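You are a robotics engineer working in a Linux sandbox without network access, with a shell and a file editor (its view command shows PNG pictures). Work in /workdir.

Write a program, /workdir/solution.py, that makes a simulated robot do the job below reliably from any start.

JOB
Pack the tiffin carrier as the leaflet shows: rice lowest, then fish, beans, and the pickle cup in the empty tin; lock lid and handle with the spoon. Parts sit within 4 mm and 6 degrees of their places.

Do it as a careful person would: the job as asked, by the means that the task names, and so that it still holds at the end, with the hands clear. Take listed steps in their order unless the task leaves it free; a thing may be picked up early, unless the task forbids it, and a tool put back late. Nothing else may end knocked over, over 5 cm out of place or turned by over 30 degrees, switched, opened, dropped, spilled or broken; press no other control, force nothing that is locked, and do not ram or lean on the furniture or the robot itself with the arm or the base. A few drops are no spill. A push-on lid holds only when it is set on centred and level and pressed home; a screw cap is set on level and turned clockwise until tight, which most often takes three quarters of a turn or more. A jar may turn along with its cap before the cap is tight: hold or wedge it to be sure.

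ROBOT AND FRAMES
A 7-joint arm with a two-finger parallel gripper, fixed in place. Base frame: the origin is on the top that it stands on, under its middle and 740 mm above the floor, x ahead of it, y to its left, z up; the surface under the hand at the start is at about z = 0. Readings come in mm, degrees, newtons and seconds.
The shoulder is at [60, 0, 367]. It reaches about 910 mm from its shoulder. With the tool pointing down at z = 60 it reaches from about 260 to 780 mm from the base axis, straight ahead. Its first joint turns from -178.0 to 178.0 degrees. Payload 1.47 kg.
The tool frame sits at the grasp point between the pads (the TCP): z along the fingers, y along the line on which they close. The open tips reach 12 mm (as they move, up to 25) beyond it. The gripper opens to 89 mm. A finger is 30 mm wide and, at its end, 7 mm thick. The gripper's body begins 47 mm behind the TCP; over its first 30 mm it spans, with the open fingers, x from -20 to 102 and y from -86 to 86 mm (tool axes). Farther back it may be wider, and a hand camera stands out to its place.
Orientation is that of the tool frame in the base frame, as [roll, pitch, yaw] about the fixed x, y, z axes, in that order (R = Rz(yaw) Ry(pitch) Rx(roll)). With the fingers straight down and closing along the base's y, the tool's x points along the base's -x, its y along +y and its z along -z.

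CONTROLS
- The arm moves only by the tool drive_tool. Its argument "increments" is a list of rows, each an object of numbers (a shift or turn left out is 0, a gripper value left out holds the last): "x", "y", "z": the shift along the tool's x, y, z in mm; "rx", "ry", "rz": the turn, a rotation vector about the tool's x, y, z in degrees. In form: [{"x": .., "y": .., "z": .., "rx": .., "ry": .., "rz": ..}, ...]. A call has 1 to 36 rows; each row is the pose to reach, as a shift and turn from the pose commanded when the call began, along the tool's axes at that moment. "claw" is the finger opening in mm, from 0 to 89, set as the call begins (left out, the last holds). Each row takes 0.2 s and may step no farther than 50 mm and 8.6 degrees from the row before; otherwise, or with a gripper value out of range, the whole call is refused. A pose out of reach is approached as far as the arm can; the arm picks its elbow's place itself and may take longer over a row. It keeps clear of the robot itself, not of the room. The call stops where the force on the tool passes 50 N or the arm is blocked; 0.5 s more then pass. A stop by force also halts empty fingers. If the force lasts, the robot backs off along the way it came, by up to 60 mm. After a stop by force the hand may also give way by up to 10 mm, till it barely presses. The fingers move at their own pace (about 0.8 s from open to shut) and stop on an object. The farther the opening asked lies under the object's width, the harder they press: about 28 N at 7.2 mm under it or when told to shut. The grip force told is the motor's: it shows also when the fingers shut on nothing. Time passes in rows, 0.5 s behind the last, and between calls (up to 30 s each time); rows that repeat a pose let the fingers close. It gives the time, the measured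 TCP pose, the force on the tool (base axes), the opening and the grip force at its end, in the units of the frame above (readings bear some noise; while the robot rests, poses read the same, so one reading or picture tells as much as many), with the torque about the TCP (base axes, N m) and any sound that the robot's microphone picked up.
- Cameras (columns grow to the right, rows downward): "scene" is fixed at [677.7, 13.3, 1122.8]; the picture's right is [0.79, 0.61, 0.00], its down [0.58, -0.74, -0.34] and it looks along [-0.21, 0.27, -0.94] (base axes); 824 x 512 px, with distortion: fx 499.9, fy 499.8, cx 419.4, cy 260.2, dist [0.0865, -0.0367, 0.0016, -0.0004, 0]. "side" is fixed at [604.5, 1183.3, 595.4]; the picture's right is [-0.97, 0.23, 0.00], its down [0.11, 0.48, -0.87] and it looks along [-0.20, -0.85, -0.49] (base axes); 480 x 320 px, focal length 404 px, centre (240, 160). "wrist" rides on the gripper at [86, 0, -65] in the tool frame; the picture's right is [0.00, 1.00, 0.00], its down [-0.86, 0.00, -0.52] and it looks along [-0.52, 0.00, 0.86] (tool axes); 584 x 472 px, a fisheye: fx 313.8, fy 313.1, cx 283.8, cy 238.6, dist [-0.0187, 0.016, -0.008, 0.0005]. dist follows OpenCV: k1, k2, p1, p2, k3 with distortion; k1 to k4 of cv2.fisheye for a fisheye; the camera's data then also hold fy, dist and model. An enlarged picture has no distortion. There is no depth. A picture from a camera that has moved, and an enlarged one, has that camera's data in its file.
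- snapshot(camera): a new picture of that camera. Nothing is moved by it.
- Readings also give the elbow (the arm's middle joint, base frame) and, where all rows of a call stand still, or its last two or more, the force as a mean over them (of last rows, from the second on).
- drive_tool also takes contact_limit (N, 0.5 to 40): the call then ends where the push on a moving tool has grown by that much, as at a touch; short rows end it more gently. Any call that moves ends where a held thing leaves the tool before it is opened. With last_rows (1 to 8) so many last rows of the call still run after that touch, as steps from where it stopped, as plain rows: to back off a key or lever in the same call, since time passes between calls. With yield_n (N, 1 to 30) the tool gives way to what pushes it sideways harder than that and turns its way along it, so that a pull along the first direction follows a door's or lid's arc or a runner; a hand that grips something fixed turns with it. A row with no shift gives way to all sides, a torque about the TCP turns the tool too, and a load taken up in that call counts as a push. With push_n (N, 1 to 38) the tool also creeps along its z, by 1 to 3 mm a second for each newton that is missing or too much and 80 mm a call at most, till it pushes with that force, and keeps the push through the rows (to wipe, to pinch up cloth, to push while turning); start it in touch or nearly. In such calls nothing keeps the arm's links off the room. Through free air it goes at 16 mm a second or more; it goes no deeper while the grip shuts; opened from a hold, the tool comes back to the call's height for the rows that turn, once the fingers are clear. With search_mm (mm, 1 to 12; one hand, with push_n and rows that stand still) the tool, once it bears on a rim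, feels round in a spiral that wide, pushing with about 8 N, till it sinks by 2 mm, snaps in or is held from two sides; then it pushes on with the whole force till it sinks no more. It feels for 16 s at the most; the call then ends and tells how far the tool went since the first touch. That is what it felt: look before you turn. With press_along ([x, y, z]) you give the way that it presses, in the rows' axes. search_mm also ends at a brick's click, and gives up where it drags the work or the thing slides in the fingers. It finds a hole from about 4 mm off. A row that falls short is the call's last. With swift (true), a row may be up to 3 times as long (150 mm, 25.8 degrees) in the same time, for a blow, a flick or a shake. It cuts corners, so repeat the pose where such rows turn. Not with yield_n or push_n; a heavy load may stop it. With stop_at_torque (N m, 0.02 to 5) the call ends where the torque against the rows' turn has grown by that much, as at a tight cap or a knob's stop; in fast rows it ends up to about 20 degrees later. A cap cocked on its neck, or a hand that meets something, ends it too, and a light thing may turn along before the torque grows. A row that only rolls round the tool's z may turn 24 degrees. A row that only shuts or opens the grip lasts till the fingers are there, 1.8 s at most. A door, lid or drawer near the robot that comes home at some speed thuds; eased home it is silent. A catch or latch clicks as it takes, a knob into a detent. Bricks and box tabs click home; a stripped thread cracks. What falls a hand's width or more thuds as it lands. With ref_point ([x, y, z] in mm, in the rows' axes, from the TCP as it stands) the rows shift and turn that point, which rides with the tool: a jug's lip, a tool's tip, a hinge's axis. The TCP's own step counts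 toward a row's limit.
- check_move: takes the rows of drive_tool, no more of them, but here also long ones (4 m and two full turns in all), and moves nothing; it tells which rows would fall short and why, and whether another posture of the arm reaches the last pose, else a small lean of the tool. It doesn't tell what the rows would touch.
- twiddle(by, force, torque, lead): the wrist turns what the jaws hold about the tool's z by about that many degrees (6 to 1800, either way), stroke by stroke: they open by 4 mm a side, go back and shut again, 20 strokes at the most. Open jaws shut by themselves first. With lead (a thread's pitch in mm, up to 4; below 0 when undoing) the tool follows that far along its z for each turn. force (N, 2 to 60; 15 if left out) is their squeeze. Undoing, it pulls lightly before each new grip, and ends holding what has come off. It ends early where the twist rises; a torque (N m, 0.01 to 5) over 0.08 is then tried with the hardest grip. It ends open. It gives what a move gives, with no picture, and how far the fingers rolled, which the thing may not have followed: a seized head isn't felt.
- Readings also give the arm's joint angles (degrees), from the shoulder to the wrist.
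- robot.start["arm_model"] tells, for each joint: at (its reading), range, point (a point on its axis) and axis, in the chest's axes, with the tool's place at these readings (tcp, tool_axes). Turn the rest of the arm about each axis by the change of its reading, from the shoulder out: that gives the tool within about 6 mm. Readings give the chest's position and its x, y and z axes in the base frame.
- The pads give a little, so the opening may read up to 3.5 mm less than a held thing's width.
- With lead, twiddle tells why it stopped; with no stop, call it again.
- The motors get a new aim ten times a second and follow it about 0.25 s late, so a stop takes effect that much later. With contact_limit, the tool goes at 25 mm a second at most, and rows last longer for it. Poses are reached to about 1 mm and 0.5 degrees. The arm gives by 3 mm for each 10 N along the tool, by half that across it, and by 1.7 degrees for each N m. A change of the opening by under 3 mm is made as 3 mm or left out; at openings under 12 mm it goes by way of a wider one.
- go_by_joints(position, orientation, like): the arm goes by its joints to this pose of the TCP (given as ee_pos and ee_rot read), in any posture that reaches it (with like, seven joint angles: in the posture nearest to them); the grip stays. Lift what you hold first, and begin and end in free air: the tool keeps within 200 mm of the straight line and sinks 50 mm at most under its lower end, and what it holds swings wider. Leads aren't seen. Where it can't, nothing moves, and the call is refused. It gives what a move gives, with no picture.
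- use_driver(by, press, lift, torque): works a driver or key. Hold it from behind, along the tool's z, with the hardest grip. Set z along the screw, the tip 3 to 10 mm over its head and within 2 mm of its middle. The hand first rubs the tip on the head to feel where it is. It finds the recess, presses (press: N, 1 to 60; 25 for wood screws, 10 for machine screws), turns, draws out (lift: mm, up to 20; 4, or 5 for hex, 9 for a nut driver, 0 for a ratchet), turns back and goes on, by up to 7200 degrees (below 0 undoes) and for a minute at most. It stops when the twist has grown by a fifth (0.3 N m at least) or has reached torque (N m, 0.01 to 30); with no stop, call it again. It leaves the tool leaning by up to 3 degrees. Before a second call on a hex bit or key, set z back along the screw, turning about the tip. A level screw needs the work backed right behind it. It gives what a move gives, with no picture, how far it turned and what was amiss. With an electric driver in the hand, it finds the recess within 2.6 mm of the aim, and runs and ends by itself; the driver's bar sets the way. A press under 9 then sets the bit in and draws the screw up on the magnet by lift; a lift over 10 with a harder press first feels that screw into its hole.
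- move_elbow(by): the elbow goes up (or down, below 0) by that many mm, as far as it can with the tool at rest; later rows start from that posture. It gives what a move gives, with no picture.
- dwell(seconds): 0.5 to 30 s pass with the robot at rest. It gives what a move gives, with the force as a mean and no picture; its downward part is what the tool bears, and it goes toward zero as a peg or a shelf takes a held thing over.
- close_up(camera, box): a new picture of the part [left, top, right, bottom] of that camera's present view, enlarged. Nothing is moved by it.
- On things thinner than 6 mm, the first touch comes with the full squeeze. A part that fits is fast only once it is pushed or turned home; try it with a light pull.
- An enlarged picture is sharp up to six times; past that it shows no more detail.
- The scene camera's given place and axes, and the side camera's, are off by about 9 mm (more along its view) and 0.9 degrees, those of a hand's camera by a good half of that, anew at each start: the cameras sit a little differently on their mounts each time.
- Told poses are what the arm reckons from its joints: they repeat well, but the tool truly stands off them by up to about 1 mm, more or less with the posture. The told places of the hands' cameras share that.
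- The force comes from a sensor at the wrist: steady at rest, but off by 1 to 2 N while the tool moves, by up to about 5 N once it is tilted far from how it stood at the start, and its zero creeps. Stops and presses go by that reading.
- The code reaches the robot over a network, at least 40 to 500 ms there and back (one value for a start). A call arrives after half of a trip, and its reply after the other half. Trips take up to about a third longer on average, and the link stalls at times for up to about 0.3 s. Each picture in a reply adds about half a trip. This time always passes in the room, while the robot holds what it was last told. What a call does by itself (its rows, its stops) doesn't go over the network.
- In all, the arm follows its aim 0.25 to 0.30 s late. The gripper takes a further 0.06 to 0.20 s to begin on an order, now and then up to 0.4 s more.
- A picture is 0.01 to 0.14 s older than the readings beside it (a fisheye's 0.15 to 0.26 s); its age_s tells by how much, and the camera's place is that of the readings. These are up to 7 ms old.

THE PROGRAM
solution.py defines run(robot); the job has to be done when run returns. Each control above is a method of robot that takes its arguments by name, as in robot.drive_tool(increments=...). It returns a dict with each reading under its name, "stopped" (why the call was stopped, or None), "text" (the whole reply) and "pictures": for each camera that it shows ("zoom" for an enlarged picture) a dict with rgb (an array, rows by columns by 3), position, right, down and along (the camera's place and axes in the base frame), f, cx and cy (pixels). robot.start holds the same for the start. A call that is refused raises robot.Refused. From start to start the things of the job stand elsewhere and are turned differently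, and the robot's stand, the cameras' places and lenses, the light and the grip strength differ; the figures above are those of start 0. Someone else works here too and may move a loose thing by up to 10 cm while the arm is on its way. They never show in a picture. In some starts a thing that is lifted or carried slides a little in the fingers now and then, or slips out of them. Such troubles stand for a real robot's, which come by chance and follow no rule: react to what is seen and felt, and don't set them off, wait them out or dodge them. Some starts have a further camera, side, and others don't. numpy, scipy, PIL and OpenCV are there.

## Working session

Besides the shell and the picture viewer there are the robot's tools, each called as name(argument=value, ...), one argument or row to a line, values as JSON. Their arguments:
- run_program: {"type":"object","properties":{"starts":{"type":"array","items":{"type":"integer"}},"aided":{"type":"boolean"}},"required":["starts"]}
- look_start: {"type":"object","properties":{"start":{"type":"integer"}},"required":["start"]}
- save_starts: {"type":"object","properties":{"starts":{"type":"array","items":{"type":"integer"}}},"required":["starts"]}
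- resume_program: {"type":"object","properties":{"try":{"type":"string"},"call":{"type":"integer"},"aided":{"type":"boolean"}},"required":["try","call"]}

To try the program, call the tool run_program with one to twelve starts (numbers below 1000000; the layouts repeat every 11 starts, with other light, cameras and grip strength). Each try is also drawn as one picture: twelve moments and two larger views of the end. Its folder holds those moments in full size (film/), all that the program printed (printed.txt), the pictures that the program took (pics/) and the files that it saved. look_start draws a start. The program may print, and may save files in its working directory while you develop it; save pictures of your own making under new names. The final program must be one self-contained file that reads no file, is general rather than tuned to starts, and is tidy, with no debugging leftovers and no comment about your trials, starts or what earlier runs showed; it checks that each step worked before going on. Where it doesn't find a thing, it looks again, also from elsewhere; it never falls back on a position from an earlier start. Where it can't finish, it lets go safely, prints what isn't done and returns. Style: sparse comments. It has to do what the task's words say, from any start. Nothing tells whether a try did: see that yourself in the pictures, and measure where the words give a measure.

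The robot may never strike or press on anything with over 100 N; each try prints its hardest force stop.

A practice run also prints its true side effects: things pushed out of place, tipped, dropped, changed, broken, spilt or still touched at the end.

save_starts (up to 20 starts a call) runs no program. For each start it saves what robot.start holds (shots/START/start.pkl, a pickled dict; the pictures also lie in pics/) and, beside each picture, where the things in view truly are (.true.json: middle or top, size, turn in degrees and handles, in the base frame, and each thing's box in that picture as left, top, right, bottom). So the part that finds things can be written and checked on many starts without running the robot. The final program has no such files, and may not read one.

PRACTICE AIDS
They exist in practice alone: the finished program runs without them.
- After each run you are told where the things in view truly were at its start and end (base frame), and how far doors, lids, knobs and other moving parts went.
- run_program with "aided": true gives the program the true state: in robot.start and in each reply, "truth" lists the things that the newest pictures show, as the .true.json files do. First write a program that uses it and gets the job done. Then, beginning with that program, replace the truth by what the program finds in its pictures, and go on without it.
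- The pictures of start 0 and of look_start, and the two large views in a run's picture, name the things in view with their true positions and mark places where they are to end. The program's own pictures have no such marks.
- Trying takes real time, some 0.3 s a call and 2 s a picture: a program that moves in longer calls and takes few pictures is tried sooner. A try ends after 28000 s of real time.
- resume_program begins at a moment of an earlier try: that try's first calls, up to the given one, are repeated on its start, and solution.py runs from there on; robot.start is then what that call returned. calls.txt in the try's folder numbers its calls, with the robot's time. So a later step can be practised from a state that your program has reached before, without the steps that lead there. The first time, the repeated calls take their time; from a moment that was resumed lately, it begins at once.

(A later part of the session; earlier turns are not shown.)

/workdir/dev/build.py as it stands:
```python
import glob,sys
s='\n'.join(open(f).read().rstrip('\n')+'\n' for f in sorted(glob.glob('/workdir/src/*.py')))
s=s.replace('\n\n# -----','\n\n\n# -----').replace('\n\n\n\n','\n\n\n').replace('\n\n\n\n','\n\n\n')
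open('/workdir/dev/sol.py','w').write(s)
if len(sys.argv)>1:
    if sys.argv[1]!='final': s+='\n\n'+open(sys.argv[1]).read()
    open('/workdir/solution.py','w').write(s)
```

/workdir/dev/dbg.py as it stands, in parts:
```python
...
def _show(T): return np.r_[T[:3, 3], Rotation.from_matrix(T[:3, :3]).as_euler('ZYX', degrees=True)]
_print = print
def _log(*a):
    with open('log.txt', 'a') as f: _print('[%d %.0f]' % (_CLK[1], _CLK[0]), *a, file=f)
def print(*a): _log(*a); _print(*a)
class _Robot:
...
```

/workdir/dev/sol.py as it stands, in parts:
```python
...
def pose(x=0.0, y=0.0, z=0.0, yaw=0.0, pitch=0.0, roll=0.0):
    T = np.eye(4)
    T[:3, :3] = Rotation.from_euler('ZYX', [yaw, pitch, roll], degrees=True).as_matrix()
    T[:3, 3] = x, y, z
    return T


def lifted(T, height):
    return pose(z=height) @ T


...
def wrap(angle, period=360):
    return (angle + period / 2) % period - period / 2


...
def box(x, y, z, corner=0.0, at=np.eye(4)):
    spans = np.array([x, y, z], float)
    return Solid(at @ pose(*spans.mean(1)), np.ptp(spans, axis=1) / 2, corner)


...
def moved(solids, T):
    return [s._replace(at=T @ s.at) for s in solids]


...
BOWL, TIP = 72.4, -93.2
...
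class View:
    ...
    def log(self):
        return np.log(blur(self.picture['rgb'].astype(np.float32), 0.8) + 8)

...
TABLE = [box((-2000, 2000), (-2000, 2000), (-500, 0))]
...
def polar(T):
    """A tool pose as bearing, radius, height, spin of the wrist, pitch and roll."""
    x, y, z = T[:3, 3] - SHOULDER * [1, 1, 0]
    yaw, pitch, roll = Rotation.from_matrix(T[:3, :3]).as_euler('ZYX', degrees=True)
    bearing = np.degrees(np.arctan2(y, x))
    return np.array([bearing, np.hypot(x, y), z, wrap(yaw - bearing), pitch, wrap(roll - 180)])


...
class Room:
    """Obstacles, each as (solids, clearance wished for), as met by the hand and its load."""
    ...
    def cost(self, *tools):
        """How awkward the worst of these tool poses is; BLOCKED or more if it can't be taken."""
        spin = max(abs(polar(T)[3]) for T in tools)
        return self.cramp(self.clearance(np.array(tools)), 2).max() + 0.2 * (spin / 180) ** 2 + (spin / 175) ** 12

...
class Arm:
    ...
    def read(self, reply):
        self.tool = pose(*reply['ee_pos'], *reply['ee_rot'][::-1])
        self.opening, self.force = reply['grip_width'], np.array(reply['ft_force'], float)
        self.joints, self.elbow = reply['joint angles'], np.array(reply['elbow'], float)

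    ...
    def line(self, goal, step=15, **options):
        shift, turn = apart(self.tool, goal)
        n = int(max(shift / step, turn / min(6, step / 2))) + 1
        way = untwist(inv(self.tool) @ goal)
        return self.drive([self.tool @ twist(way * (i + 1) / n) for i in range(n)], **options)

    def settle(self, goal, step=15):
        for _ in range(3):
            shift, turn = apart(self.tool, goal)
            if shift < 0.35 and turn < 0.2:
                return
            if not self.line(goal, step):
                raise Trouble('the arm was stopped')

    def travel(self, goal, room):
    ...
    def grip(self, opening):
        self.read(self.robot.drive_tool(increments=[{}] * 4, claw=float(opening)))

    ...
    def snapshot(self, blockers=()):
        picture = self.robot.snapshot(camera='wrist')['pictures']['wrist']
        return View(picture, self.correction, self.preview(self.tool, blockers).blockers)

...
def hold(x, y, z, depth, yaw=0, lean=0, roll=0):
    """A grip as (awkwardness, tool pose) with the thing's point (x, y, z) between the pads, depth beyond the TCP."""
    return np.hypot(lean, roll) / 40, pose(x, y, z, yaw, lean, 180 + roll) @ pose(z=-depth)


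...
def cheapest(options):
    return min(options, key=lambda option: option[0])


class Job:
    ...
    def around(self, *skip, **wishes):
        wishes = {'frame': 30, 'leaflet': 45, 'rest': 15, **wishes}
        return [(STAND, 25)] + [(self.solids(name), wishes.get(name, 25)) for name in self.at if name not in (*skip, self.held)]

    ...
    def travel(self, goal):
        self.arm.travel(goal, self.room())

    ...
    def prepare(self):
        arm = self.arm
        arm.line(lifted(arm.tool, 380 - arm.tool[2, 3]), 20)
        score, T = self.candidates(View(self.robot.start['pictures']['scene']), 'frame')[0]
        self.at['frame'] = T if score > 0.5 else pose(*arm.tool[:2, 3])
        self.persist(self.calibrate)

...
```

View /workdir/pics/o1.png

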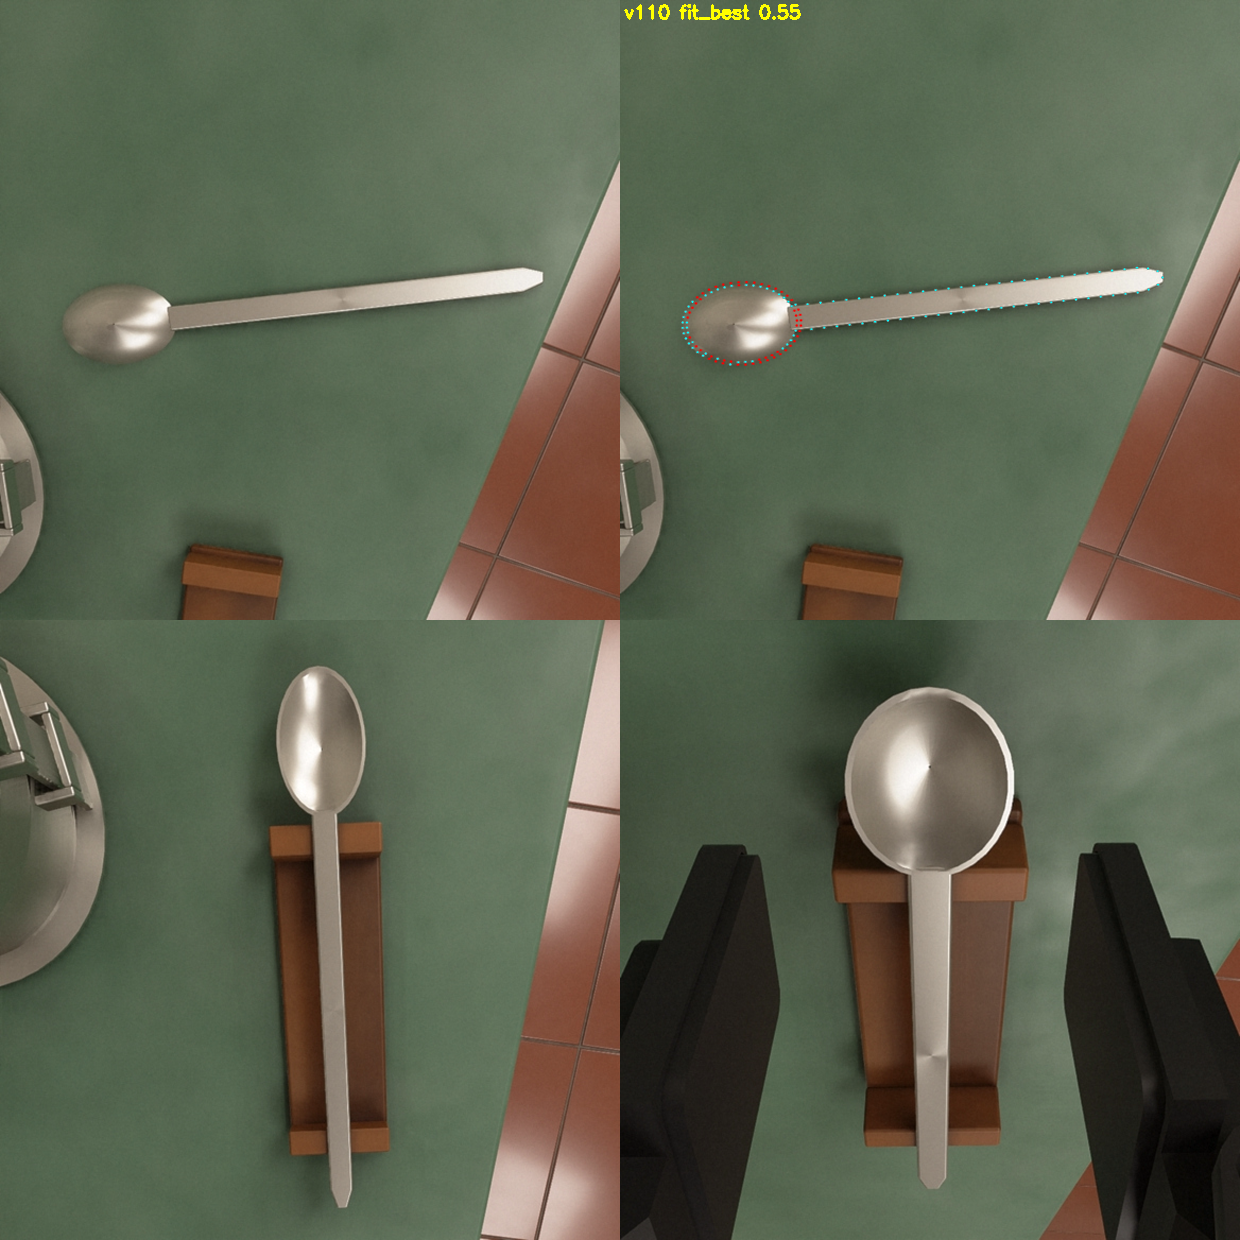

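View /workdir/pics/o.png

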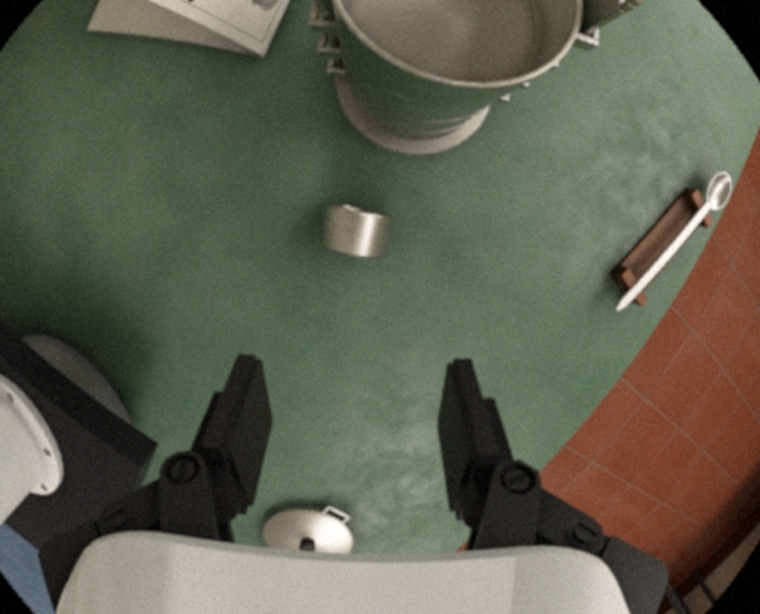

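```bash
cd /workdir; cp -r src dev/src_018; cat > dev/ex8.py <<'EOF'

# spoon flip experiment (truth based)
def _ex(robot):
    j = Job(robot); j.prepare(); arm = j.arm
    def tr():
        robot.snapshot(camera='wrist'); robot.snapshot(camera='scene'); _log('truth', _TRUTH['spoon'], 'w', arm.opening, 'q', np.round(arm.joints), 'F', arm.force)
    arm.line(lifted(arm.tool, 380 - arm.tool[2, 3]), 20)
    tr()
    j.at['rest'] = pose(546, -78, 0, 55)
    (x, y), _, yaw, _ = _TRUTH['spoon']
    S = pose(x, y, 0, yaw); del j.at['spoon']
    arm.grip(24)
    g = hold(25, 0, 0, 25, 180)[1]
    j.travel(S @ g @ pose(z=-45))
    arm.settle(S @ g @ pose(z=-45))
    arm.line(S @ g @ pose(z=-4), 5, contact_limit=4)
    arm.line(S @ g @ pose(z=4), 0.6, contact_limit=2.5)
    _log('touch', _show(arm.tool), arm.force)
    arm.line(lifted(arm.tool, 0.6))
    _log('touch', _show(arm.tool), arm.force)
    arm.grip(0); _log('grip', arm.opening, arm.force)
    arm.line(lifted(arm.tool, 40), 4); tr()
    grasp = inv(g)
    j.held, j.grasp = 'spoon', grasp
    for yaw in (0, 180):
        home = j.at['rest'] @ pose(yaw=yaw) @ pose(13, 0, 19.2)
        _log('home', polar(home @ g))
    home = j.at['rest'] @ pose(yaw=180) @ pose(13, 0, 19.2)
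    arm.travel(lifted(home @ g, 25), Room(j.around('rest'), 10))
    arm.settle(lifted(home @ g, 25))
    arm.line(lifted(home @ g, -1), 2, contact_limit=2); tr()
    arm.grip(24); j.held = None
    arm.line(arm.tool @ pose(z=-60), 8); tr()
def run(robot):
    st = robot.drive_tool(increments=[{}]); st = dict(st); st['pictures'] = dict(robot.snapshot(camera='wrist')['pictures']); st['pictures'].update(robot.snapshot(camera='scene')['pictures'])
    class R:
        start = st; Refused = robot.Refused
        def __getattr__(s, k): return getattr(robot, k)
    try: _ex(_Robot(R()))
    except Exception: print(_tb.format_exc())
    _print(open('log.txt').read())
EOF
python3 dev/resume.py 018_start17 298 dev/ex8.py; sed -n 296,300p runs/018_start17/calls.txt
```

```text
296 771.7 s drive_tool
297 772.1 s snapshot
298 773.4 s close_up
299 775.5 s drive_tool
300 779.4 s drive_tool
```

resume_program(
  try="018_start17",
  call=298,
  aided=true,
)

```text
start 17: the program ran to its end; ended at 830 s after 30 calls; force stops 0; side effects: none; picture: runs/019_start17/film.png
truly, at the start (base frame, mm): carrier frame middle [469.0, 60.0, 106.0], turned -24.0 degrees; rice tin middle [403.0, -206.0, 23.0], turned -120.0 degrees; chilli fish tin middle [659.0, 136.0, 23.0], turned 75.0 degrees; bean tin middle [281.0, -44.0, 23.0], turned 52.0 degrees; empty tin middle [552.0, 250.0, 23.0], turned 32.0 degrees; pickle cup middle [215.0, -336.0, 15.0], turned 119.0 degrees; carrier lid middle [131.0, -180.0, 13.0], turned 55.0 degrees; carrying handle middle [727.0, 319.0, 30.0], turned -13.0 degrees; locking spoon middle [553.0, -68.0, 19.0], turned 55.0 degrees; leaflet middle [259.0, 329.0, 133.0], turned 62.0 degrees; spoon rest middle [546.0, -78.0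, 10.0], turned 55.0 degrees
truly, at the end (base frame, mm): carrier frame middle [469.0, 60.0, 106.0], turned -24.0 degrees; rice tin middle [469.0, 60.0, 27.0], turned -24.0 degrees; chilli fish tin middle [470.0, 59.0, 67.0], turned -24.0 degrees; bean tin middle [469.0, 59.0, 107.0], turned -24.0 degrees; empty tin middle [470.0, 60.0, 147.0], turned -24.0 degrees; pickle cup middle [469.0, 60.0, 144.0], turned -175.0 degrees; carrier lid middle [470.0, 60.0, 177.0], turned 156.0 degrees; carrying handle middle [469.0, 61.0, 207.0], turned -23.0 degrees; locking spoon middle [539.0, -90.0, 24.0], turned -125.0 degrees; spoon rest middle [547.0, -78.0, 10.0], turned 55.0 degrees
[0 0] calib [2.  4.2 9.  1.6 4.9 2.4]
[0 0] survey {'frame': ([469.0, 59.0], 156), 'spoon': ([650.0, 44.0], 160), 'handle': ([734.0, 332.0], 168), 'cup': ([214.0, -334.0], 0), 'beans': ([282.0, -40.0], 0), 'fish': ([666.0, 146.0], 0), 'lid': ([130.0, -176.0], 0), 'rice': ([406.0, -204.0], 0), 'empty': ([558.0, 258.0], 0), 'leaflet': ([266.0, 338.0], 60), 'rest': ([550.0, -76.0], 54)}
[3 779] truth ([650.0, 51.0], 0.0, 160.0, 180) w 42.5 q [ 39. -13. -56. 118.   2.  64. -70.] F [ 0.   0.  -0.4]
[6 791]    move_elbow [ 20.  43. -15. 103.  17.  36.  15.]
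[11 801]   ! drive_tool stopped in row 8: the force on the tool changed by as much as was asked; the commanded pose now lies on the row's line, as far along as the tool got [] [626.6, 59.5, 24.9] F [-0.2, 0.0, 0.0] w 24.5 q [ 19.  49. -13. 101.  19.  32.  14.]
[11 801] touch [626.6  59.5  24.9 -20.    0.  180. ] [-0.2  0.   0. ]
[12 802] touch [ 626.7   59.5   24.9  -20.     0.  -179.9] [ 0.   0.1 -0.2]
[13 805] grip 8.8 [ 0.3  0.1 -0.5]
[14 808]   ** MOVED spoon ([650.0, 51.0], 0.0, 160.0, 180) -> ([649.0, 51.0], 39.0, 160.0, 180)
[16 808] truth ([649.0, 51.0], 39.0, 160.0, 180) w 8.8 q [ 20.  43. -15. 103.  17.  36.  15.] F [ 0.   0.1 -0.8]
[16 808] home [  -5.3  510.    44.2 -119.7    0.     0. ]
[16 808] home [-13.2 476.9  44.2  68.2   0.    0. ]
[21 822]   ! drive_tool stopped in row 14: the force on the tool changed by as much as was asked; the commanded pose now lies on the row's line, as far along as the tool got [] [524.0, -109.4, 45.9] F [-0.3, -0.1, 0.0] w 8.8 q [-13.  33.  -0. 126.   1.  21. -69.]
[23 822] truth ([539.0, -90.0], 20.0, -125.0, 180) w 8.8 q [-13.  33.  -0. 126.   1.  21. -69.] F [-0.3 -0.1  0. ]
[27 828] truth ([539.0, -90.0], 20.0, -125.0, 180) w 24.5 q [-13.  24.  -0. 127.   0.  29. -68.] F [ 0.2 -0.1 -0.3]
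```

```bash
cd /workdir; tail -3 runs/019_start17/calls.txt; cat > dev/ex8.py <<'EOF'

def _ex(robot):
    j = Job(robot); j.prepare(); arm = j.arm
    def tr():
        robot.snapshot(camera='wrist'); robot.snapshot(camera='scene'); _log('truth', _TRUTH['spoon'], 'w', arm.opening, 'q', np.round(arm.joints), 'F', arm.force, 'tool', _show(arm.tool))
    tr()
    j.at['rest'] = pose(547, -78, 0, 55)
    (x, y), _, yaw, _ = _TRUTH['spoon']
    S = pose(x, y, 19.5, yaw); del j.at['spoon']     # x to the bowl, z up (dome up), rim at z = 0
    arm.grip(44)
    def gr(lean): return pose(BOWL, 0, 1, 180, lean, 180) @ pose(6, 0, -17)
    g = gr(-50)
    _log('tool z', (S @ g)[:3, 2], 'cam', (S @ g @ arm.mount)[:3, 3], polar(S @ g))
    arm.travel(S @ g @ pose(z=-45), Room(j.around('rest') + [(TABLE, 10)], 44))
    arm.settle(S @ g @ pose(z=-45)); tr()
    arm.line(S @ g, 4, contact_limit=4)
    arm.grip(0); tr()
    arm.line(lifted(arm.tool, 30), 4); tr()
    base = pose(330, -180, 0, -125 + 0)     # where the tip stands
    for yaw in range(0, 360, 30):
        D = pose(380, -200, 2, yaw) @ pose(pitch=-125) @ pose(-TIP)
        _log(yaw, polar(D @ g), Room(j.around('rest') + [(TABLE, 10)], 30).cost(D @ g), (D @ g @ arm.mount)[:3, 3])
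def run(robot):
    st = robot.drive_tool(increments=[{}]); st = dict(st); st['pictures'] = dict(robot.snapshot(camera='wrist')['pictures']); st['pictures'].update(robot.snapshot(camera='scene')['pictures'])
    class R:
        start = st; Refused = robot.Refused
        def __getattr__(s, k): return getattr(robot, k)
    try: _ex(_Robot(R()))
    except Exception: print(_tb.format_exc())
    _print(open('log.txt').read())
EOF
sed -i 's/^def gr.*//' dev/ex8.py; python3 - <<'EOF'
import sys; sys.path.insert(0,'/workdir/dev')
from sol import *
np.set_printoptions(precision=2,suppress=True)
for yaw in (0,180):
  for lean in (50,-50):
    g=pose(BOWL,0,1,yaw,lean,180)
    print(yaw,lean,'z',g[:3,2],'x',g[:3,0])
EOF
```

```text
326 828.3 s drive_tool
327 828.7 s snapshot
328 829.2 s snapshot
0 50 z [-0.77 -0.   -0.64] x [ 0.64 -0.   -0.77]
0 -50 z [ 0.77 -0.   -0.64] x [0.64 0.   0.77]
180 50 z [ 0.77  0.   -0.64] x [-0.64  0.   -0.77]
180 -50 z [-0.77  0.   -0.64] x [-0.64  0.    0.77]
```

```bash
cd /workdir; python3 - <<'EOF'
s=open('dev/ex8.py').read()
a=s.index("    base = pose(330"); b=s.index("def run(robot):")
s=s[:a]+'''    j.held, j.grasp = 'spoon', inv(g)
    room = Room(j.around('rest') + [(TABLE, 10)], 30)
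    opts = []
    for yaw in range(0, 360, 30):
        P = pose(380, -230, 2, yaw) @ pose(70)
        D = P @ pose(pitch=-125) @ pose(-TIP)
        c = room.cost(D @ g)
        _log(yaw, polar(D @ g), c, (D @ g @ arm.mount)[:3, 3])
        opts.append((c + abs(wrap(polar(D @ g)[3] - polar(arm.tool)[3])) / 300, P))
    P = cheapest(opts)[1]
    D = P @ pose(pitch=-125) @ pose(-TIP)
    arm.travel(lifted(D, 20) @ g, Room(j.around('rest') + [(TABLE, 18)], 30, moved([box((-94, 94), (-15, 15), (0, 7))], inv(g)))); tr()
    arm.line(lifted(D, -3) @ g, 3, contact_limit=1.5); tr()
    for phi, th in ((140, 72), (150, 62), (160, 52), (170, 42)):
        E = P @ pose(pitch=-phi) @ pose(-TIP)
        T = E @ gr(-(phi - th))
        arm.line(T, 4, contact_limit=6); tr()
    arm.grip(44); tr()
    arm.line(arm.tool @ pose(z=-50), 8); tr()
'''+s[b:]
open('dev/ex8.py','w').write(s)
EOF
python3 dev/resume.py 018_start17 298 dev/ex8.py
```

```text
(no output)
```

resume_program(
  try="019_start17",
  call=328,
  aided=true,
)

```text
start 17: the program ran to its end; ended at 856 s after 19 calls; force stops 0; side effects: tiffin spoon is still touched; picture: runs/020_start17/film.png
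truly, at the start (base frame, mm): carrier frame middle [469.0, 60.0, 106.0], turned -24.0 degrees; rice tin middle [403.0, -206.0, 23.0], turned -120.0 degrees; chilli fish tin middle [659.0, 136.0, 23.0], turned 75.0 degrees; bean tin middle [281.0, -44.0, 23.0], turned 52.0 degrees; empty tin middle [552.0, 250.0, 23.0], turned 32.0 degrees; pickle cup middle [215.0, -336.0, 15.0], turned 119.0 degrees; carrier lid middle [131.0, -180.0, 13.0], turned 55.0 degrees; carrying handle middle [727.0, 319.0, 30.0], turned -13.0 degrees; locking spoon middle [553.0, -68.0, 19.0], turned 55.0 degrees; leaflet middle [259.0, 329.0, 133.0], turned 62.0 degrees; spoon rest middle [546.0, -78.0, 10.0], turned 55.0 degrees
truly, at the end (base frame, mm): carrier frame middle [469.0, 60.0, 106.0], turned -24.0 degrees; rice tin middle [469.0, 60.0, 27.0], turned -24.0 degrees; chilli fish tin middle [470.0, 59.0, 67.0], turned -24.0 degrees; bean tin middle [469.0, 59.0, 107.0], turned -24.0 degrees; empty tin middle [470.0, 60.0, 147.0], turned -24.0 degrees; carrier lid middle [470.0, 60.0, 177.0], turned 156.0 degrees; carrying handle middle [469.0, 61.0, 207.0], turned -23.0 degrees; locking spoon middle [539.0, -90.0, 54.0], turned -124.0 degrees; spoon rest middle [547.0, -78.0, 10.0], turned 55.0 degrees
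   35.  125.   47.   37. -142.] F [ 0.3 -0.2 -0.7] tool [ 492.1 -157.1   66.    55.2  -50.2 -179.7]
[16 854] 0 [ -39.8  359.4  135.7 -140.2   75.    -0. ] 0.19137299965961613 [ 251.6 -229.8   69.1]
[16 854] 30 [ -41.8  378.2  135.7 -108.2   75.    -0. ] 0.07544993504389452 [ 268.7 -294.    69.1]
[16 854] 60 [-41.9 400.8 135.7 -78.1  75.   -0. ] 0.03766960038345963 [ 315.6 -341.1   69.1]
[16 854] 90 [-40.5 421.1 135.7 -49.5  75.   -0. ] 0.015095480926000637 [ 379.8 -358.4   69.1]
[16 854] 120 [-38.1 434.4 135.7 -21.9  75.   -0. ] 51.55554960691288 [ 444.  -341.3   69.1]
[16 854] 150 [-35.1 437.7 135.7   5.1  75.   -0. ] 53.48058720207328 [ 491.1 -294.4   69.1]
[16 854] 180 [-32.3 430.4 135.7  32.3  75.   -0. ] 0.21087396477113451 [ 508.4 -230.2   69.1]
[16 854] 210 [-30.2 414.  135.7  60.2  75.   -0. ] 0.02235572474934214 [ 491.3 -166.    69.1]
[16 854] 240 [-29.3 392.2 135.7  89.3  75.   -0. ] 54.04957036946241 [ 444.4 -118.9   69.1]
[16 854] 270 [-30.2 370.2 135.7 120.2  75.   -0. ] 52.48788062395769 [ 380.2 -101.6   69.1]
[16 854] 300 [-32.8 354.6 135.7 152.8  75.    0. ] 52.05530716605516 [ 316.  -118.7   69.1]
[16 854] 330 [ -36.4  350.5  135.7 -173.6   75.     0. ] 54.51826732089078 [ 268.9 -165.6   69.1]
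[16 854] Traceback (most recent call last):
  File "solution.py", line 1415, in run
    try: _ex(_Robot(R()))
         ~~~^^^^^^^^^^^^^
  File "solution.py", line 1402, in _ex
    arm.travel(lifted(D, 20) @ g, Room(j.around('rest') + [(TABLE, 18)], 30, moved([box((-94, 94), (-15, 15), (0, 7))], inv(g)))); tr()
    ~~~~~~~~~~^^^^^^^^^^^^^^^^^^^^^^^^^^^^^^^^^^^^^^^^^^^^^^^^^^^^^^^^^^^^^^^^^^^^^^^^^^^^^^^^^^^^^^^^^^^^^^^^^^^^^^^^^^^^^^^^^^^
  File "solution.py", line 639, in travel
    knots = room.route(start, polar(goal))
  File "solution.py", line 567, in route
    lowest, free = price(best, np.inf)
                   ~~~~~^^^^^^^^^^^^^^
  File "solution.py", line 562, in price
    return length * (1 + 8 * cramp.mean() + self.risk(tools)), cramp.max() < BLOCKED
                                            ~~~~~~~~~^^^^^^^
  File "solution.py", line 542, in risk
    return np.mean(fall * (1 + 3 * brink(self.sides, points.mean(1))) + 4 * over)
                                   ~~~~~^^^^^^^^^^^^^^^^^^^^^^^^^^^^
  File "solution.py", line 511, in brink
    return np.clip(1 + (points[..., :2] @ sides[:, :2].T + sides[:, 2]).max(-1) / 220, 0, 2) ** 2
                                          ~~~~~^^^^^^^
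TypeError: 'NoneType' object is not subscriptable
```

```bash
cd /workdir; sed -i 's/(0, 7))\], inv(g)))); tr()/(0, 7))], inv(g)), j.sides)); tr()/; /_log(yaw, polar/d' dev/ex8.py; sed -i "s/    _print(open('log.txt').read())/    pass/" dev/ex8.py; python3 dev/resume.py 018_start17 298 dev/ex8.py
```

```text
(no output)
```

resume_program(
  try="019_start17",
  call=328,
  aided=true,
)

```text
start 17: the program ran to its end; ended at 862 s after 20 calls; force stops 0; side effects: none; picture: runs/021_start17/film.png
truly, at the start (base frame, mm): carrier frame middle [469.0, 60.0, 106.0], turned -24.0 degrees; rice tin middle [403.0, -206.0, 23.0], turned -120.0 degrees; chilli fish tin middle [659.0, 136.0, 23.0], turned 75.0 degrees; bean tin middle [281.0, -44.0, 23.0], turned 52.0 degrees; empty tin middle [552.0, 250.0, 23.0], turned 32.0 degrees; pickle cup middle [215.0, -336.0, 15.0], turned 119.0 degrees; carrier lid middle [131.0, -180.0, 13.0], turned 55.0 degrees; carrying handle middle [727.0, 319.0, 30.0], turned -13.0 degrees; locking spoon middle [553.0, -68.0, 19.0], turned 55.0 degrees; leaflet middle [259.0, 329.0, 133.0], turned 62.0 degrees; spoon rest middle [546.0, -78.0, 10.0], turned 55.0 degrees
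truly, at the end (base frame, mm): carrier frame middle [469.0, 60.0, 106.0], turned -24.0 degrees; rice tin middle [469.0, 60.0, 27.0], turned -24.0 degrees; chilli fish tin middle [470.0, 59.0, 67.0], turned -24.0 degrees; bean tin middle [469.0, 59.0, 107.0], turned -24.0 degrees; empty tin middle [470.0, 60.0, 147.0], turned -24.0 degrees; carrier lid middle [470.0, 60.0, 177.0], turned 156.0 degrees; carrying handle middle [469.0, 61.0, 207.0], turned -23.0 degrees; locking spoon middle [424.0, -216.0, 2.0], turned 22.0 degrees; spoon rest middle [543.0, -83.0, 10.0], turned 56.0 degrees
Traceback (most recent call last):
  File "solution.py", line 1414, in run
    try: _ex(_Robot(R()))
         ~~~^^^^^^^^^^^^^
  File "solution.py", line 1401, in _ex
    arm.travel(lifted(D, 20) @ g, Room(j.around('rest') + [(TABLE, 18)], 30, moved([box((-94, 94), (-15, 15), (0, 7))], inv(g)), j.sides)); tr()
    ~~~~~~~~~~^^^^^^^^^^^^^^^^^^^^^^^^^^^^^^^^^^^^^^^^^^^^^^^^^^^^^^^^^^^^^^^^^^^^^^^^^^^^^^^^^^^^^^^^^^^^^^^^^^^^^^^^^^^^^^^^^^^^^^^^^^^^
  File "solution.py", line 648, in travel
    raise Trouble('the arm was stopped')
<run_path>.Trouble: the arm was stopped
```

```bash
cd /workdir; cat > dev/lg <<'EOF'
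#!/bin/bash
# lg RUN [from-pattern] : compact log
f=$(ls -d /workdir/runs/$1*/ | tail -1)log.txt
sed -n "/${2:-.}/,\$p" $f | sed 's/stopped in row \([0-9]*\): the force.*got/touch row \1/; s/; the commanded pose is now the measured one//; s/  */ /g' | cut -c1-${W:-210}
EOF
chmod +x dev/lg; dev/lg 021 | grep -v MOVED | tail -n +3
```

```text
[2 0] truth ([539.0, -90.0], 20.0, -125.0, 180) w 24.5 q [-13. 24. -0. 127. 0. 29. -68.] F [ 0.2 0. -0.3] tool [ 523.8 -109.2 105.9 54.9 -0.2 180. ]
[3 835] tool z [ 0.4 0.6 -0.6] cam [ 496.1 -152.2 143.2] [-19.9 459.8 36. 74.9 -50. 0. ]
[9 843] truth ([539.0, -90.0], 20.0, -125.0, 180) w 44.5 q [ -75. 43. 33. 124. 45. 40. -143.] F [ 0.3 -0.3 -0.4] tool [ 472. -184.5 65. 54.9 -50.2 179.9]
[13 850] truth ([539.0, -90.0], 20.0, -124.0, 180) w 28.8 q [ -71. 49. 34. 122. 47. 34. -144.] F [ 0.1 -0.3 0. ] tool [ 492.4 -157.5 35.7 55.3 -49.7 180. ]
[16 854] truth ([538.0, -89.0], 50.0, -124.0, 180) w 28.8 q [ -72. 44. 35. 125. 47. 36. -142.] F [ 0.2 -0.2 -0.7] tool [ 492. -157.1 65.4 55.3 -49.7 180. ]
[17 862] ! drive_tool stopped in row 24: the held thing left the tool [] [417.8, -207.4, 156.2] F [0.6, 0.5, 0.8] w 0.0 q [ -6. 52. -2. 89. -36. 105. -24.]
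[17 862] Traceback (most recent call last):
 File "solution.py", line 1414, in run
 try: _ex(_Robot(R()))
 ~~~^^^^^^^^^^^^^
 File "solution.py", line 1401, in _ex
 arm.travel(lifted(D, 20) @ g, Room(j.around('rest') + [(TABLE, 18)], 30, moved([box((-94, 94), (-15, 15), (0, 7))], inv(g)), j.sides)); tr()
 ~~~~~~~~~~^^^^^^^^^^^^^^^^^^^^^^^^^^^^^^^^^^^^^^^^^^^^^^^^^^^^^^^^^^^^^^^^^^^^^^^^^^^^^^^^^^^^^^^^^^^^^^^^^^^^^^^^^^^^^^^^^^^^^^^^^^^^
 File "solution.py", line 648, in travel
 raise Trouble('the arm was stopped')
<run_path>.Trouble: the arm was stopped
```

```bash
cd /workdir; sed -i "s/arm.travel(lifted(D, 20) @ g, Room(j.around('rest')/arm.travel(lifted(D, 20) @ g, Room(j.around(rest=30)/; s/arm.line(lifted(arm.tool, 30), 4); tr()/arm.line(lifted(arm.tool, 50), 4); tr()/" dev/ex8.py; python3 dev/resume.py 018_start17 298 dev/ex8.py
```

```text
(no output)
```

resume_program(
  try="019_start17",
  call=328,
  aided=true,
)

```text
start 17: the program ran to its end; ended at 896 s after 44 calls; force stops 0; side effects: none; picture: runs/022_start17/film.png
truly, at the start (base frame, mm): carrier frame middle [469.0, 60.0, 106.0], turned -24.0 degrees; rice tin middle [403.0, -206.0, 23.0], turned -120.0 degrees; chilli fish tin middle [659.0, 136.0, 23.0], turned 75.0 degrees; bean tin middle [281.0, -44.0, 23.0], turned 52.0 degrees; empty tin middle [552.0, 250.0, 23.0], turned 32.0 degrees; pickle cup middle [215.0, -336.0, 15.0], turned 119.0 degrees; carrier lid middle [131.0, -180.0, 13.0], turned 55.0 degrees; carrying handle middle [727.0, 319.0, 30.0], turned -13.0 degrees; locking spoon middle [553.0, -68.0, 19.0], turned 55.0 degrees; leaflet middle [259.0, 329.0, 133.0], turned 62.0 degrees; spoon rest middle [546.0, -78.0, 10.0], turned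 55.0 degrees
truly, at the end (base frame, mm): carrier frame middle [469.0, 60.0, 106.0], turned -24.0 degrees; rice tin middle [469.0, 60.0, 27.0], turned -24.0 degrees; chilli fish tin middle [470.0, 59.0, 67.0], turned -24.0 degrees; bean tin middle [469.0, 59.0, 107.0], turned -24.0 degrees; empty tin middle [470.0, 60.0, 147.0], turned -24.0 degrees; carrier lid middle [470.0, 60.0, 177.0], turned 156.0 degrees; carrying handle middle [469.0, 61.0, 207.0], turned -23.0 degrees; locking spoon middle [399.0, -216.0, 2.0], turned 27.0 degrees; spoon rest middle [547.0, -78.0, 10.0], turned 55.0 degrees
```

```bash
cd /workdir; dev/lg 022 | grep -v MOVED | tail -n +7
```

```text
[16 855] truth ([539.0, -89.0], 69.0, -124.0, 180) w 28.8 q [ -73. 40. 36. 126. 48. 37. -141.] F [ 0.2 -0.3 -0.6] tool [ 492.8 -157. 85.6 55.5 -49.8 179.4]
[20 866] truth ([367.0, -236.0], 15.0, 28.0, 55) w 28.8 q [-28. 57. 28. 87. -52. 118. -13.] F [0.8 0.5 0.1] tool [ 417.1 -208.3 154.7 30.9 75.2 -179.2]
[21 870] ! drive_tool touch row 10 [] [417.7, -208.2, 133.8] F [0.8, 0.7, 0.8] w 28.8 q [-28. 60. 27. 85. -52. 117. -12.]
[23 870] truth ([366.0, -237.0], -3.0, 28.0, 53) w 28.8 q [-28. 60. 27. 85. -52. 117. -12.] F [0.8 0.7 0.8] tool [ 417.7 -208.2 133.8 28.8 75.1 179.2]
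[26 875] truth ([382.0, -228.0], -4.0, 28.0, 39) w 28.8 q [-24. 65. 27. 78. -52. 116. -13.] F [1.1 0.6 0.7] tool [ 445.5 -192.2 107. 29.6 72. 179.6]
[29 879] truth ([389.0, -223.0], -4.0, 28.0, 29) w 28.8 q [-28. 62. 29. 82. -51. 106. -11.] F [0.5 0.3 0.4] tool [ 458.7 -184. 86.6 30.1 61.9 -179.9]
[32 883] truth ([397.0, -219.0], -5.0, 28.0, 19) w 28.8 q [-33. 60. 33. 88. -52. 96. -9.] F [0.3 0.3 0.4] tool [ 470. -178.8 63.9 30.2 52.1 -179.8]
[35 887] truth ([399.0, -217.0], -5.0, 28.0, 9) w 28.8 q [-39. 57. 35. 95. -53. 84. -8.] F [0.5 0.4 0. ] tool [ 474.3 -175.3 39. 30.1 42. 179.9]
[38 890] truth ([399.0, -216.0], -5.0, 27.0, 2) w 43.5 q [-39. 57. 35. 95. -53. 84. -8.] F [0.3 0.6 0.1] tool [ 474.2 -175.4 38.9 30.1 42. 179.9]
[41 894] truth ([399.0, -216.0], -5.0, 27.0, 2) w 43.5 q [-35. 56. 36. 90. -50. 89. -10.] F [0.3 0.4 0.1] tool [ 503.3 -158.7 75.2 30.1 42. 179.9]
```

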